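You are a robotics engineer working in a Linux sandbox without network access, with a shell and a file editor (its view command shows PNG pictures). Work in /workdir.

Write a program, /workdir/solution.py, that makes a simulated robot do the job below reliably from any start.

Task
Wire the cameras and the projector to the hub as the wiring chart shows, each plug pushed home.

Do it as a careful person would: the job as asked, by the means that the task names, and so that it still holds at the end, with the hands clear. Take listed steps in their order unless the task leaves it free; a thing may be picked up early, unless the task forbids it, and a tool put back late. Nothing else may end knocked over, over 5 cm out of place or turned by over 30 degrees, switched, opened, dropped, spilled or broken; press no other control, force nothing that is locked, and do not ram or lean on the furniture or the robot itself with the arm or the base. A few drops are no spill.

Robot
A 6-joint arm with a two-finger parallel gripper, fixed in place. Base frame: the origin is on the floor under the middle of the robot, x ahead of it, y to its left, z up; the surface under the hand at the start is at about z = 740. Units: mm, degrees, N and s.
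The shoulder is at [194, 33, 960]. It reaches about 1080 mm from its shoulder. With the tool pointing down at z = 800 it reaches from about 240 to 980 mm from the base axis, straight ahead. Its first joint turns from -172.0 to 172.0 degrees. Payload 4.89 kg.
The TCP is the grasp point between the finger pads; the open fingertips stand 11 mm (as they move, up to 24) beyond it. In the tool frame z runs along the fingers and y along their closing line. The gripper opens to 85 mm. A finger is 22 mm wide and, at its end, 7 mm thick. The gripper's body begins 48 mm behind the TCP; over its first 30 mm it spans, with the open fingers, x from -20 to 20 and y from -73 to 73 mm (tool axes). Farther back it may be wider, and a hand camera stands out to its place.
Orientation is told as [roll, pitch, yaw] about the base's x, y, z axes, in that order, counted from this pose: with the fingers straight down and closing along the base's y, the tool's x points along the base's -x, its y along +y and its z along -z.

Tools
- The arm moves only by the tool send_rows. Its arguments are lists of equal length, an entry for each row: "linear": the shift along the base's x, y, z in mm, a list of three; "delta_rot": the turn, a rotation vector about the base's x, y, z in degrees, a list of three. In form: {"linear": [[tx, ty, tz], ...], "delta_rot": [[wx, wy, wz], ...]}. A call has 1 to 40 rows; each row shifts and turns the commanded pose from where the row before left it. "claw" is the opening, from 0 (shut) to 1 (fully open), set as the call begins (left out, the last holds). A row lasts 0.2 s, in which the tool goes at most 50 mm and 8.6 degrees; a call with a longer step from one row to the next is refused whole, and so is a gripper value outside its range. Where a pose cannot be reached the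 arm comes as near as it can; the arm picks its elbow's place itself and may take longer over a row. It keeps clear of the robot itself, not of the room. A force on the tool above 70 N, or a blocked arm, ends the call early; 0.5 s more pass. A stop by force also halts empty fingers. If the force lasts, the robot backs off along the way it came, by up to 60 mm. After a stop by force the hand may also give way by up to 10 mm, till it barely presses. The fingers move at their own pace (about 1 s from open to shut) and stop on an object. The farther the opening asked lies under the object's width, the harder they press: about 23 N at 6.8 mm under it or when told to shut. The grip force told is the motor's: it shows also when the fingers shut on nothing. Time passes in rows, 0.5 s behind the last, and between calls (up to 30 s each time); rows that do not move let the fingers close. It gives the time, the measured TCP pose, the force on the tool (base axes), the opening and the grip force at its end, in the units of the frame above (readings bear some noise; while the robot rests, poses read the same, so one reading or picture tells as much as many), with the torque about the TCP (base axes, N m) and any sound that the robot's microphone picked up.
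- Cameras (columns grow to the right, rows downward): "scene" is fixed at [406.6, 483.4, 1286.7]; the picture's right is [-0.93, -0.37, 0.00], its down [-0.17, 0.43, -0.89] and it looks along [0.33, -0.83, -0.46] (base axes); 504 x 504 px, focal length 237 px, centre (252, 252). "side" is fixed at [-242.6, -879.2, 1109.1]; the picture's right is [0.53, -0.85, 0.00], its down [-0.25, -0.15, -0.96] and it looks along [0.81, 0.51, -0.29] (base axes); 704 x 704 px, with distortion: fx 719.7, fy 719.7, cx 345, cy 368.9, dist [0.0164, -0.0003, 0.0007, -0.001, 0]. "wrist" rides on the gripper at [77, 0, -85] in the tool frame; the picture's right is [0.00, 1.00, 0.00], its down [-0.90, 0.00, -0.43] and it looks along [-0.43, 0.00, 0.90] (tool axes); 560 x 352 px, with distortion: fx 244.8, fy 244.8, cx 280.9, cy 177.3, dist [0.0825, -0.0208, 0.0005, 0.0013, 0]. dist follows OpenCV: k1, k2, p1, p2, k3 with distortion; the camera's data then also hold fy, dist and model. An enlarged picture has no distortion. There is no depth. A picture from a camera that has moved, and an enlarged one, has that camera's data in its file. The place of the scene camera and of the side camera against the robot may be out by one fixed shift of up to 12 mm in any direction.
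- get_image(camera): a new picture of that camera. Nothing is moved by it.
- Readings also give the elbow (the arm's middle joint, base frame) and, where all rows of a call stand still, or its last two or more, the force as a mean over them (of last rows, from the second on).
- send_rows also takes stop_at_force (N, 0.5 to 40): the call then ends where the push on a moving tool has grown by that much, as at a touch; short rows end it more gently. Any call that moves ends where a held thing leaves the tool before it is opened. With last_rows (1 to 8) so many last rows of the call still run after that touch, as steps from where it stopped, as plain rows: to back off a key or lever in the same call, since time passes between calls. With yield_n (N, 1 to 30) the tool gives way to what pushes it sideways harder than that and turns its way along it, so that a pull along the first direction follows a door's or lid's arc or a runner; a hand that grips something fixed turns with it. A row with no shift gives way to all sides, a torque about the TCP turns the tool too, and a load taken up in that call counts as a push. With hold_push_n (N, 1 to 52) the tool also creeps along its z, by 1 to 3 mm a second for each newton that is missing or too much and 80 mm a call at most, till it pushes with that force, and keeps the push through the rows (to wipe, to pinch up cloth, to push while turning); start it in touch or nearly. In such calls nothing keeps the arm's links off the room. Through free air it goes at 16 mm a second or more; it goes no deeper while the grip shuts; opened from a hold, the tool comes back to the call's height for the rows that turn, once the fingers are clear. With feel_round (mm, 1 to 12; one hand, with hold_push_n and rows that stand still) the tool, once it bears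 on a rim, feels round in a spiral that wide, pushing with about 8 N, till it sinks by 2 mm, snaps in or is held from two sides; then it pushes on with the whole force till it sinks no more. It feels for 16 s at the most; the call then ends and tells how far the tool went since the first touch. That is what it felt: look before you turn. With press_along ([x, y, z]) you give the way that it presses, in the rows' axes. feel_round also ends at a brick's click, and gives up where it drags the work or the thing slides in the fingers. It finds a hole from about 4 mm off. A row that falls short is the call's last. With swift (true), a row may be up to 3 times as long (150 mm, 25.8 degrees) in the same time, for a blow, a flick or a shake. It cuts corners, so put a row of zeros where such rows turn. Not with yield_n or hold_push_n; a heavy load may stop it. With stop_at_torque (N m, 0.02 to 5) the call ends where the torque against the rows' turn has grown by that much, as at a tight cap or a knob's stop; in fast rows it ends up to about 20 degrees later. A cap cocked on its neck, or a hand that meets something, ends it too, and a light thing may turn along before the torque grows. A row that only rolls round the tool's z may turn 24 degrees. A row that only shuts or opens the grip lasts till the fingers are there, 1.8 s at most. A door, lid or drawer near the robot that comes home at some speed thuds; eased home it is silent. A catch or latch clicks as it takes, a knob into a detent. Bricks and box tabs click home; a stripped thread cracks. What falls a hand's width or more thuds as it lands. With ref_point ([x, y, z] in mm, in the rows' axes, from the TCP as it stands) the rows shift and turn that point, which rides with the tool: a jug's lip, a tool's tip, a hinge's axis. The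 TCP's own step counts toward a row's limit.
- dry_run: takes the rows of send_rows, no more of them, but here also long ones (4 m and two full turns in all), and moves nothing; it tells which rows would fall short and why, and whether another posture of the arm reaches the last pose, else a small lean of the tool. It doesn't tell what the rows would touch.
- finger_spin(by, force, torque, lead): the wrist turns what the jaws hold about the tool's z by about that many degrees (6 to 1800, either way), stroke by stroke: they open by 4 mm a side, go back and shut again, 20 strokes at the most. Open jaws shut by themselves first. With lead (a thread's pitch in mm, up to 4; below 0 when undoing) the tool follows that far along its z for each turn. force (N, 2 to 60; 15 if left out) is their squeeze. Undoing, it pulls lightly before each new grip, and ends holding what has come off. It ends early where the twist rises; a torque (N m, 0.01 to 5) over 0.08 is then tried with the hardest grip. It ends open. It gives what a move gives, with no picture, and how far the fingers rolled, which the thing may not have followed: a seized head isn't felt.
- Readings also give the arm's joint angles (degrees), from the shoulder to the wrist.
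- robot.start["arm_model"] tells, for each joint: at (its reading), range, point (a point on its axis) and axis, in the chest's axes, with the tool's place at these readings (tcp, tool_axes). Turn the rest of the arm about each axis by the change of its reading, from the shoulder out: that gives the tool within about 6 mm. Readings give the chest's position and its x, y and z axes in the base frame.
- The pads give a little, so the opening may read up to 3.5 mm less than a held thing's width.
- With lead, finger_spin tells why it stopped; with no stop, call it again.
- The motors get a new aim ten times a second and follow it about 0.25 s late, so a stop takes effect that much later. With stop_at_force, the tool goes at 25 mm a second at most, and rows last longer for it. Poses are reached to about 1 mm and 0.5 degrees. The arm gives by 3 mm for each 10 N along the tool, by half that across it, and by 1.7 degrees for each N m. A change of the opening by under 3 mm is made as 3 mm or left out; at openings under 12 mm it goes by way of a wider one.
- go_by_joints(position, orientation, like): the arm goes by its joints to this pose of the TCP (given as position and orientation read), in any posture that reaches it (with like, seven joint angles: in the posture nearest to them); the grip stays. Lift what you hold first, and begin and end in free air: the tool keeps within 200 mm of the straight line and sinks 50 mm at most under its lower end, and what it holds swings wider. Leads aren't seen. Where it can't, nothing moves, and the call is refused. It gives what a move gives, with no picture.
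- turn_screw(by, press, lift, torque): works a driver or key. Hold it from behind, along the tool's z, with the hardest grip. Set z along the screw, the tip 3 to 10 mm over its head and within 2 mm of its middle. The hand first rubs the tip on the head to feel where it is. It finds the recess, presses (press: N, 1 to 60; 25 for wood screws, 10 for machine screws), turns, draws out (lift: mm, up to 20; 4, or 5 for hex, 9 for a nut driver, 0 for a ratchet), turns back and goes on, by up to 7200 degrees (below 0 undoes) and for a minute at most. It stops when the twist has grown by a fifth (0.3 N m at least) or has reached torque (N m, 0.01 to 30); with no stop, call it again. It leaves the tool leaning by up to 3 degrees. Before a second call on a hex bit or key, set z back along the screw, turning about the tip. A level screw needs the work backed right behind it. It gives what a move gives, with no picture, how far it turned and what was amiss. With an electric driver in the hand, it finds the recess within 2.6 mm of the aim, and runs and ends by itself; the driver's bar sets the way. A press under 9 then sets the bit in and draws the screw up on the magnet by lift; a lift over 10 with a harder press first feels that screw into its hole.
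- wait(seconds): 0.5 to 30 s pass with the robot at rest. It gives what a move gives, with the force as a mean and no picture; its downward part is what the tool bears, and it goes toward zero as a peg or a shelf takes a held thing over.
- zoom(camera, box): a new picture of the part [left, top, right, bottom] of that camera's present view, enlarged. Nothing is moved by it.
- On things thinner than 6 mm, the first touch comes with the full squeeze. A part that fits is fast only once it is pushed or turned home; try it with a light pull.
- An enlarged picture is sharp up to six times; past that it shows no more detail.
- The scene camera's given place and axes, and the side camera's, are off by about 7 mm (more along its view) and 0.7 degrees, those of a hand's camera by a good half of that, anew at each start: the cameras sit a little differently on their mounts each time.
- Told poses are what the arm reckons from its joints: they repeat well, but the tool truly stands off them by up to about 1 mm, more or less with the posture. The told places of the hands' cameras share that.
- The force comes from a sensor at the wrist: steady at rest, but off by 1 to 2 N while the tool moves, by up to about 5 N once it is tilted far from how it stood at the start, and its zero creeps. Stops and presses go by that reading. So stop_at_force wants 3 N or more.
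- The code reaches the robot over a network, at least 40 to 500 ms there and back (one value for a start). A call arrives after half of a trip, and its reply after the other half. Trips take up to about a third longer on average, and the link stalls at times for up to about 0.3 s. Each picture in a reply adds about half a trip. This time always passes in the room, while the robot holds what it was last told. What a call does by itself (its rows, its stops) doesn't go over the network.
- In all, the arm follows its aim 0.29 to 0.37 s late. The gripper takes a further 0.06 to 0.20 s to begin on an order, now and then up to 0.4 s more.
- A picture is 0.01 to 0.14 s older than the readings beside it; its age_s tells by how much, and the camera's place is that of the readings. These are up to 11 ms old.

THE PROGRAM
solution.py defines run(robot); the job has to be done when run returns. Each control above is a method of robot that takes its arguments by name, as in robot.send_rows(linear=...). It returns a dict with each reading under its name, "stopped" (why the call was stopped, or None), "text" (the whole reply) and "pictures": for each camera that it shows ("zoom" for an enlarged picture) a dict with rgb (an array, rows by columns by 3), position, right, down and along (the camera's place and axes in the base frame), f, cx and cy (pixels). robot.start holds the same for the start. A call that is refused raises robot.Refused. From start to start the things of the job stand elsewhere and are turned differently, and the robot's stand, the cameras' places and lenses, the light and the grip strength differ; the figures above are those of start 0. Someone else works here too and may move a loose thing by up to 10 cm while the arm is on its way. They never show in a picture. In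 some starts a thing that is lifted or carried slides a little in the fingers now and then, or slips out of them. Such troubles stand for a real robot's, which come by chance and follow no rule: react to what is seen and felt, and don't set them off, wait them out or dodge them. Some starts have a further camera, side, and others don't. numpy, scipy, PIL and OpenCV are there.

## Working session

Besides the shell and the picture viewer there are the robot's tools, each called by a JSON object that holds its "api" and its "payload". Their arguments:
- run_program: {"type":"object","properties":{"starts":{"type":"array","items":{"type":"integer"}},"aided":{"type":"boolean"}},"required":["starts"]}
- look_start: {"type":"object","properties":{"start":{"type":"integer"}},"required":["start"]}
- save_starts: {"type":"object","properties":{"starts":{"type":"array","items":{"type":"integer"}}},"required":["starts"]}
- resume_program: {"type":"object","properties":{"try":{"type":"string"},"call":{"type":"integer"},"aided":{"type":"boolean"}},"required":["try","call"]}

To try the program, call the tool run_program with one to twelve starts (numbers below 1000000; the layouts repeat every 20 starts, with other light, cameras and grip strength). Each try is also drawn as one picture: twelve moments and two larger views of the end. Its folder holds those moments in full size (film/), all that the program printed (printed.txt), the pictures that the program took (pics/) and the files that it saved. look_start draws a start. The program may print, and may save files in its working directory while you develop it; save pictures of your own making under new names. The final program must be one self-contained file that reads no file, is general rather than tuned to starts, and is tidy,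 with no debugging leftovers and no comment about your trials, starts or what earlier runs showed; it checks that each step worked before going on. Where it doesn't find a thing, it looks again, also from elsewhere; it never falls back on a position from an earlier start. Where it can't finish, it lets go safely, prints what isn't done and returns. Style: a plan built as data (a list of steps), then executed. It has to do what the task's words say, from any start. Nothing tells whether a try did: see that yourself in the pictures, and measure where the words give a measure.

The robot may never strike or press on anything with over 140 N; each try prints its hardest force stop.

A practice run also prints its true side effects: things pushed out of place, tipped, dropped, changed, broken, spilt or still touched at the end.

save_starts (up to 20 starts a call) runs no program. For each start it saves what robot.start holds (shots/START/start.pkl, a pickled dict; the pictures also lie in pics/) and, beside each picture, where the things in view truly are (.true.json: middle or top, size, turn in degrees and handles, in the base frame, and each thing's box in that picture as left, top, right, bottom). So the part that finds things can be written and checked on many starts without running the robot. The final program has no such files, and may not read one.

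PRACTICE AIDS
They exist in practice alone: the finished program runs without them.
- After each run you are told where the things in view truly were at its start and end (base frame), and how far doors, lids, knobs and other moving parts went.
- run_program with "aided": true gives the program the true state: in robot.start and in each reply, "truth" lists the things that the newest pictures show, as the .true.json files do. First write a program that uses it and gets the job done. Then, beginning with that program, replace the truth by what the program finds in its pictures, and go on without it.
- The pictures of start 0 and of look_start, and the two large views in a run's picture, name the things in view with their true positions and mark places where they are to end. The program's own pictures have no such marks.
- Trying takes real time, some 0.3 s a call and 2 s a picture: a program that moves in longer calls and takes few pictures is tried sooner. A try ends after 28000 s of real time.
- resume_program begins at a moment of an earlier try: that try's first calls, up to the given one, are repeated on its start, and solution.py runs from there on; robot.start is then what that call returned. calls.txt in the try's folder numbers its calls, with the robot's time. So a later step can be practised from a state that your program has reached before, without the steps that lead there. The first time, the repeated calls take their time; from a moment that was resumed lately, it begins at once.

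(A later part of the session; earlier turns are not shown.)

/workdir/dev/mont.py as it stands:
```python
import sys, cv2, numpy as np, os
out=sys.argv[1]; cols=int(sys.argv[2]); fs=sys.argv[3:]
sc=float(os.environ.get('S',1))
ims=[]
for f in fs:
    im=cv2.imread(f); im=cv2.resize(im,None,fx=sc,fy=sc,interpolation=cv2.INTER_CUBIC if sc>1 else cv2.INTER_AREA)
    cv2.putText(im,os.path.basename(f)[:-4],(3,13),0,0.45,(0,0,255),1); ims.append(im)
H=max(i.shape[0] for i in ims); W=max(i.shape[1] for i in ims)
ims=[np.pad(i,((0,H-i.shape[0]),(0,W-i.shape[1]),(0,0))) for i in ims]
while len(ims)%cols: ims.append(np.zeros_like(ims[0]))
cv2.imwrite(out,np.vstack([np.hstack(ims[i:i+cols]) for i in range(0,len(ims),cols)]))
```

```bash
cd /workdir; R=runs/012_start2/pics; Q=runs/012_start9/pics; S=0.75 python3 dev/mont.py pics/m.png 4 $R/123_zoom.png $R/126_zoom.png $R/166_zoom.png $R/169_zoom.png $Q/799_zoom.png $Q/802_zoom.png $Q/805_zoom.png $Q/808_zoom.png; python3 - <<'E'
import cv2,glob,numpy as np
for f in sorted(glob.glob('/workdir/runs/012_start9/pics/*zoom.png'))[-75:-30]:
    im=cv2.imread(f); print(f[-12:-9],np.median(im.reshape(-1,3),0)[::-1].astype(int),end='; ')
E
```

```text
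639 [198 229 251]; 642 [199 232 253]; 645 [193 225 248]; 648 [199 232 254]; 651 [180 209 232]; 671 [170 198 215]; 674 [191 221 243]; 677 [196 228 250]; 680 [196 229 253]; 683 [198 233 254]; 701 [ 99  77 134]; 720 [154 175 207]; 723 [198 231 252]; 726 [184 214 235]; 729 [188 219 241]; 732 [162 194 202]; 735 [162 196 202]; 738 [203 239 253]; 741 [194 231 250]; 747 [198 230 253]; 750 [196 228 249]; 753 [183 214 233]; 756 [187 220 241]; 759 [168 201 218]; 762 [180 215 224]; 765 [160 194 199]; 769 [186 218 240]; 775 [185 215 236]; 778 [189 220 242]; 781 [179 208 227]; 784 [176 211 220]; 787 [181 218 225]; 790 [180 212 233]; 793 [166 197 215]; 799 [219 254 255]; 802 [189 220 241]; 805 [181 211 230]; 808 [186 220 241]; 811 [164 196 213]; 814 [166 199 208]; 818 [167 202 208]; 821 [185 216 239]; 827 [198 230 252]; 830 [184 214 235]; 833 [183 213 232]; 
```

View /workdir/pics/m.png

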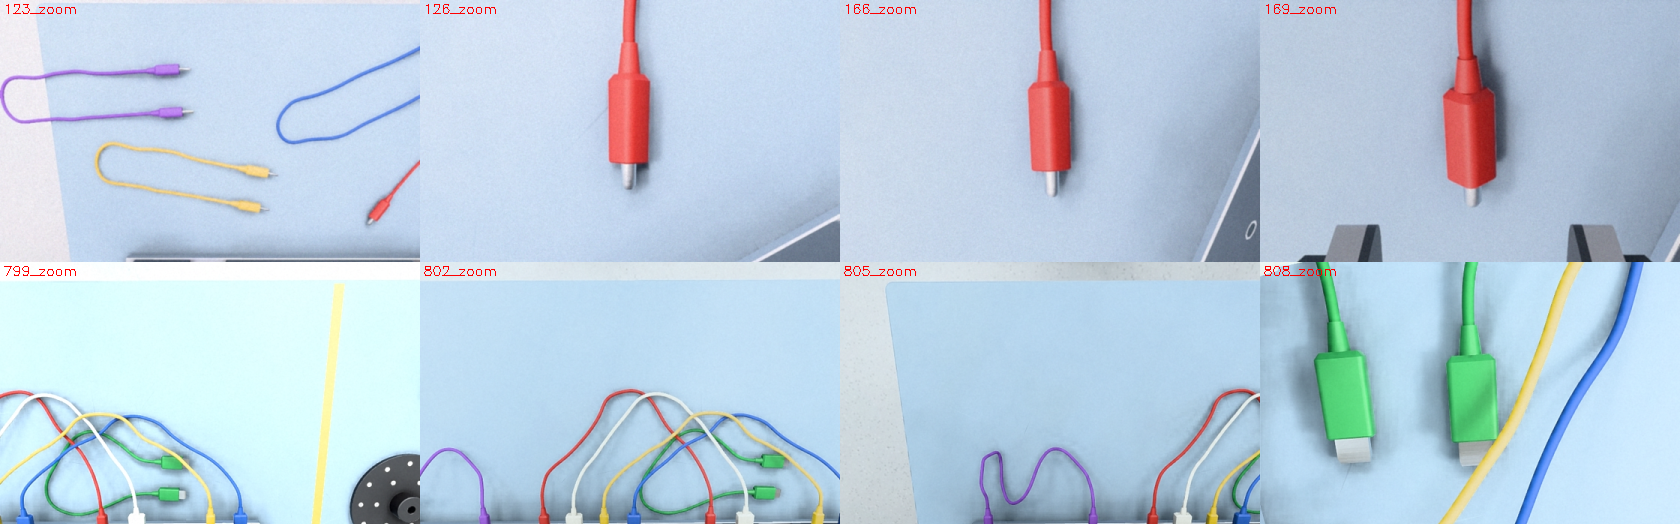

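```bash
cd /workdir; python3 - <<'E'
import cv2,glob,numpy as np,json,re,pickle
for run,lo,hi in (('012_start1',530,580),('012_start9',517,540)):
    calls=[l.split() for l in open(f'runs/{run}/calls.txt') if re.match(r'\d+ ',l)]
    zc=[int(c[0]) for c in calls if c[3] in('zoom','get_image')]
    fs=sorted(glob.glob(f'runs/{run}/pics/*.png'),key=lambda f:int(f.split('/')[-1].split('_')[0]))
    fs=[f for f in fs if not f.split('/')[-1].startswith('000')]
    print(run,len(zc),len(fs),[(c,f.split('/')[-1]) for c,f in zip(zc,fs) if lo<=c<=hi])
E
python3 - <<'E'
import cv2,glob,numpy as np
for r in sorted(glob.glob('/workdir/runs/01[012]*'))+sorted(glob.glob('/workdir/runs/009*')):
    m=np.array([np.median(cv2.imread(f)[::4,::4].reshape(-1,3),0)[::-1] for f in sorted(glob.glob(r+'/pics/*zoom.png'))])
    print(r[-12:],len(m),np.percentile(m,75,axis=0).astype(int),'G>=250:',(m[:,1]>=250).sum(),'B>=254',(m[:,2]>=254).sum())
E
```

```text
012_start1 124 124 [(532, '589_zoom.png'), (535, '592_zoom.png'), (538, '595_zoom.png'), (552, '610_zoom.png'), (555, '613_zoom.png'), (558, '616_zoom.png'), (561, '619_zoom.png'), (564, '622_zoom.png'), (567, '625_zoom.png')]
012_start9 170 170 [(517, '573_zoom.png'), (520, '576_zoom.png'), (523, '579_zoom.png'), (526, '582_zoom.png'), (529, '585_zoom.png')]
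s/010_start1 106 [203 222 246] G>=250: 0 B>=254 15
s/010_start2 100 [194 211 232] G>=250: 0 B>=254 1
s/010_start4 105 [177 204 236] G>=250: 0 B>=254 1
s/010_start9 101 [191 223 245] G>=250: 1 B>=254 9
s/011_start0 22 [194 209 226] G>=250: 0 B>=254 2
s/011_start2 40 [188 205 226] G>=250: 0 B>=254 0
s/012_start1 122 [203 222 247] G>=250: 0 B>=254 11
s/012_start2 140 [193 210 232] G>=250: 0 B>=254 0
s/012_start4 153 [180 208 240] G>=250: 0 B>=254 1
s/012_start9 168 [191 224 246] G>=250: 1 B>=254 10
/009_start12 37 [182 197 212] G>=250: 0 B>=254 0
/009_start18 27 [192 220 243] G>=250: 0 B>=254 4
s/009_start2 27 [181 201 221] G>=250: 0 B>=254 0
/009_start23 27 [203 219 246] G>=250: 0 B>=254 1
s/009_start4 27 [161 186 217] G>=250: 0 B>=254 0
s/009_start6 27 [182 214 248] G>=250: 0 B>=254 4
s/009_start7 27 [187 208 233] G>=250: 0 B>=254 0
s/009_start9 27 [189 221 244] G>=250: 0 B>=254 1
```

```bash
cd /workdir; R=runs/012_start1/pics; Q=runs/012_start9/pics; S=0.75 python3 dev/mont.py pics/m.png 4 $R/592_zoom.png $R/595_zoom.png $R/625_zoom.png $R/616_zoom.png $Q/576_zoom.png $Q/579_zoom.png $Q/582_zoom.png $Q/585_zoom.png; sed -n 538,547p runs/012_start1/calls.txt | cut -c1-200
```

```text
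538 995.9 s zoom
539 997.4 s send_rows
540 1002.8 s send_rows
541 1004.1 s wait
542 1006.4 s send_rows
543 1007.7 s wait
544 1008.8 s send_rows
545 1010.4 s send_rows
546 1011.7 s wait
547 1013.0 s send_rows
```

View /workdir/pics/m.png

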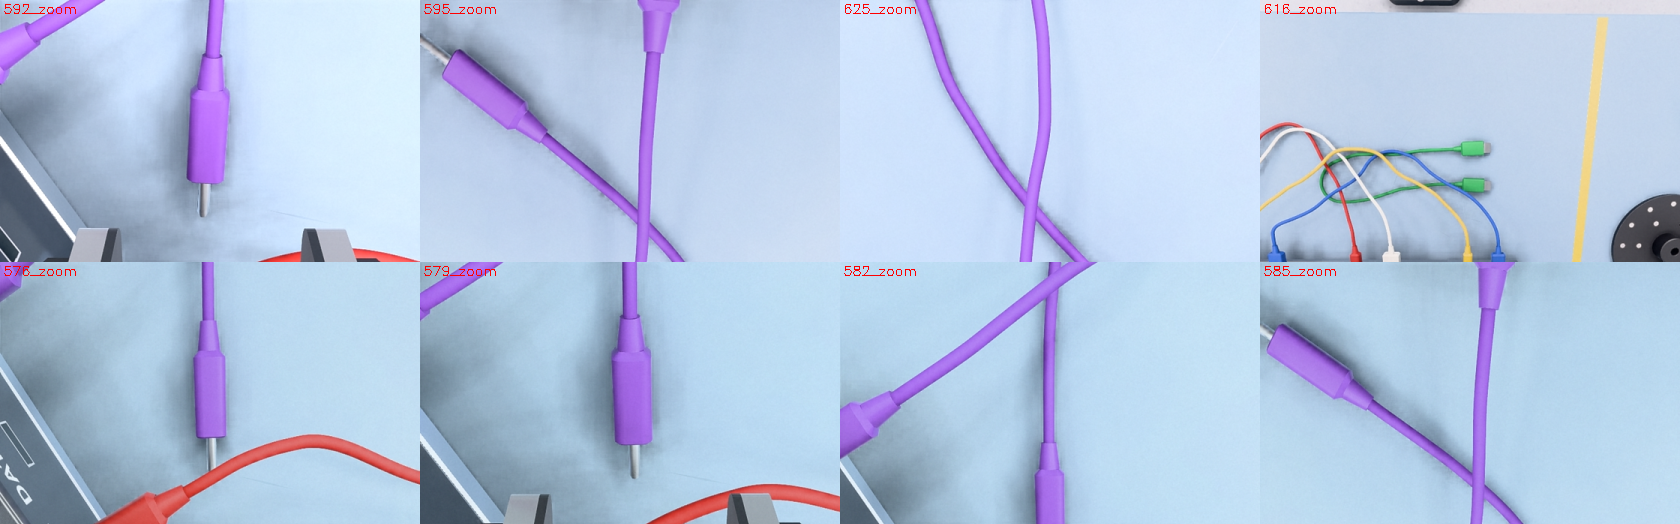

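```bash
cd /workdir; cp -r dev/parts dev/parts_012; for k in 1 2 4 9; do grep -B1 -E 'in_hand' runs/012_start$k/log.txt | grep fit | awk '{printf "%s ", $NF}'; echo; grep -B1 -E '\] gap' runs/012_start$k/log.txt | grep fit | awk '{printf "%s ", $NF}'; echo; grep '\] gap' runs/012_start$k/log.txt | awk '{printf "%s ", $NF}'; echo; done; grep -c 'heard' runs/012_start*/log.txt; grep TEXT runs/012_start*/log.txt | sed 's/.*TEXT//' | sort | uniq -c; awk '/\] socket/{n=0} /^     \. /{n++} /\] insert/{printf "%d ", n}' runs/012_start{1,2,4,9}/log.txt; echo; sed -n '/\[250 422s\] socket/,/insert/p' runs/012_start4/log.txt | cut -c1-130
```

```text
1.00 1.00 1.00 1.00 0.98 0.97 0.97 1.00 1.00 1.00 1.00 1.00 
1.00 1.00 1.00 1.00 0.97 0.99 1.00 1.00 1.00 1.00 1.00 1.00 
-0.47 -0.46 -0.45 -0.44 -0.51 -0.76 -0.71 -0.51 -0.6 -0.56 -0.57 -0.35 
1.00 0.99 1.00 0.97 0.92 1.00 1.00 1.00 1.00 1.00 1.00 
1.00 1.00 1.00 0.96 0.97 1.00 1.00 1.00 1.00 1.00 1.00 
0.22 -0.13 -0.11 -0.39 -0.06 -0.12 -0.1 -0.5 -0.32 -0.5 -0.57 
1.00 1.00 1.00 1.00 0.95 0.97 1.00 1.00 0.99 1.00 
1.00 1.00 1.00 1.00 0.97 0.97 1.00 1.00 1.00 1.00 
-0.19 -0.54 -0.54 -0.57 -0.56 -0.22 -0.05 -0.43 -0.24 -0.57 
0.99 1.00 1.00 1.00 0.97 0.95 1.00 1.00 1.00 0.99 
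1.00 1.00 1.00 1.00 0.97 0.96 1.00 1.00 1.00 1.00 
-0.04 -0.52 -0.6 -0.58 -0.46 -0.39 -0.56 -0.21 -0.34 -0.11 
runs/012_start1/log.txt:12
runs/012_start2/log.txt:11
runs/012_start4/log.txt:10
runs/012_start9/log.txt:10
     43  heard: snap
12 8 12 16 12 12 12 8 12 12 12 8 10 12 10 10 12 12 10 10 12 12 18 8 12 12 20 12 16 12 8 12 8 8 10 12 10 12 10 12 10 10 12 
[250 422s] socket HUB DATA A [0.19, -0.02]
     . 251 send [-26.09, 188.54, 63.72] [0.2, 2.3, 0.9] F [0.1, 1.9, -0.1] w 17.1 
     . 252 wait [-26.09, 188.54, 63.82] [0.2, 2.3, 0.9] F [0.1, 1.9, 0.0] w 17.1 
     . 253 send [-24.88, 190.45, 64.72] [0.2, 2.3, 0.9] F [-0.3, 1.8, 0.1] w 17.1 
     . 254 wait [-24.95, 190.24, 64.62] [0.2, 2.3, 0.9] F [-0.1, 1.8, -0.1] w 17.1 
     . 255 send [-25.94, 189.53, 64.42] [0.2, 2.3, 0.9] F [-0.4, 2.2, -0.1] w 17.1 
     . 256 wait [-26.01, 189.6, 64.42] [0.2, 2.3, 0.9] F [-0.3, 2.4, -0.1] w 17.1 
     . 257 send [-21.14, 189.81, 65.22] [0.2, 2.5, 0.8] F [-6.7, 1.1, 4.8] w 17.1 
     . 258 wait [-21.14, 189.81, 65.22] [0.2, 2.5, 0.8] F [-6.8, 1.0, 4.6] w 17.1 
     . 259 send [-26.09, 188.97, 64.82] [0.2, 2.3, 0.9] F [0.3, 1.1, -0.2] w 16.8 
     . 260 wait [-26.09, 188.97, 64.82] [0.2, 2.3, 0.9] F [0.1, 1.2, -0.3] w 16.8 
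     . 261 send [-25.1, 189.81, 65.92] [0.2, 2.3, 0.9] F [-0.2, 1.3, -0.9] w 16.8 
     . 262 wait [-25.1, 189.81, 66.02] [0.2, 2.3, 0.9] F [-0.4, 1.5, -0.8] w 16.8 
     . 263 send [-25.45, 189.88, 65.72] [0.2, 2.3, 0.9] F [-0.4, 1.6, -0.1] w 16.8 
     . 264 wait [-25.52, 189.81, 65.82] [0.2, 2.3, 0.9] F [-0.1, 1.6, 0.1] w 16.8 
     . 265 send [-20.78, 189.74, 65.22] [0.2, 2.6, 0.8] F [-6.2, 1.4, 2.3] w 16.8 
     . 266 wait [-20.78, 189.74, 65.22] [0.2, 2.6, 0.8] F [-6.3, 1.3, 2.5] w 16.8 
     . 267 wait [-20.78, 189.74, 65.22] [0.2, 2.6, 0.8] F [-6.3, 1.3, 2.4] w 16.8 
     . 268 send [-13.5, 189.96, 65.32] [0.3, 3.8, 0.8] F [-32.0, 2.3, 5.8] w 16.8 
[268 445s] TEXT heard: snap
     . 269 wait [-13.5, 189.96, 65.32] [0.3, 3.8, 0.8] F [-31.8, 2.4, 5.7] w 16.8 
     . 270 send [-14.14, 189.88, 64.92] [0.3, 2.3, 0.9] F [0.0, 4.7, -1.5] w 16.8 
[270 450s] insert HUB DATA A
```

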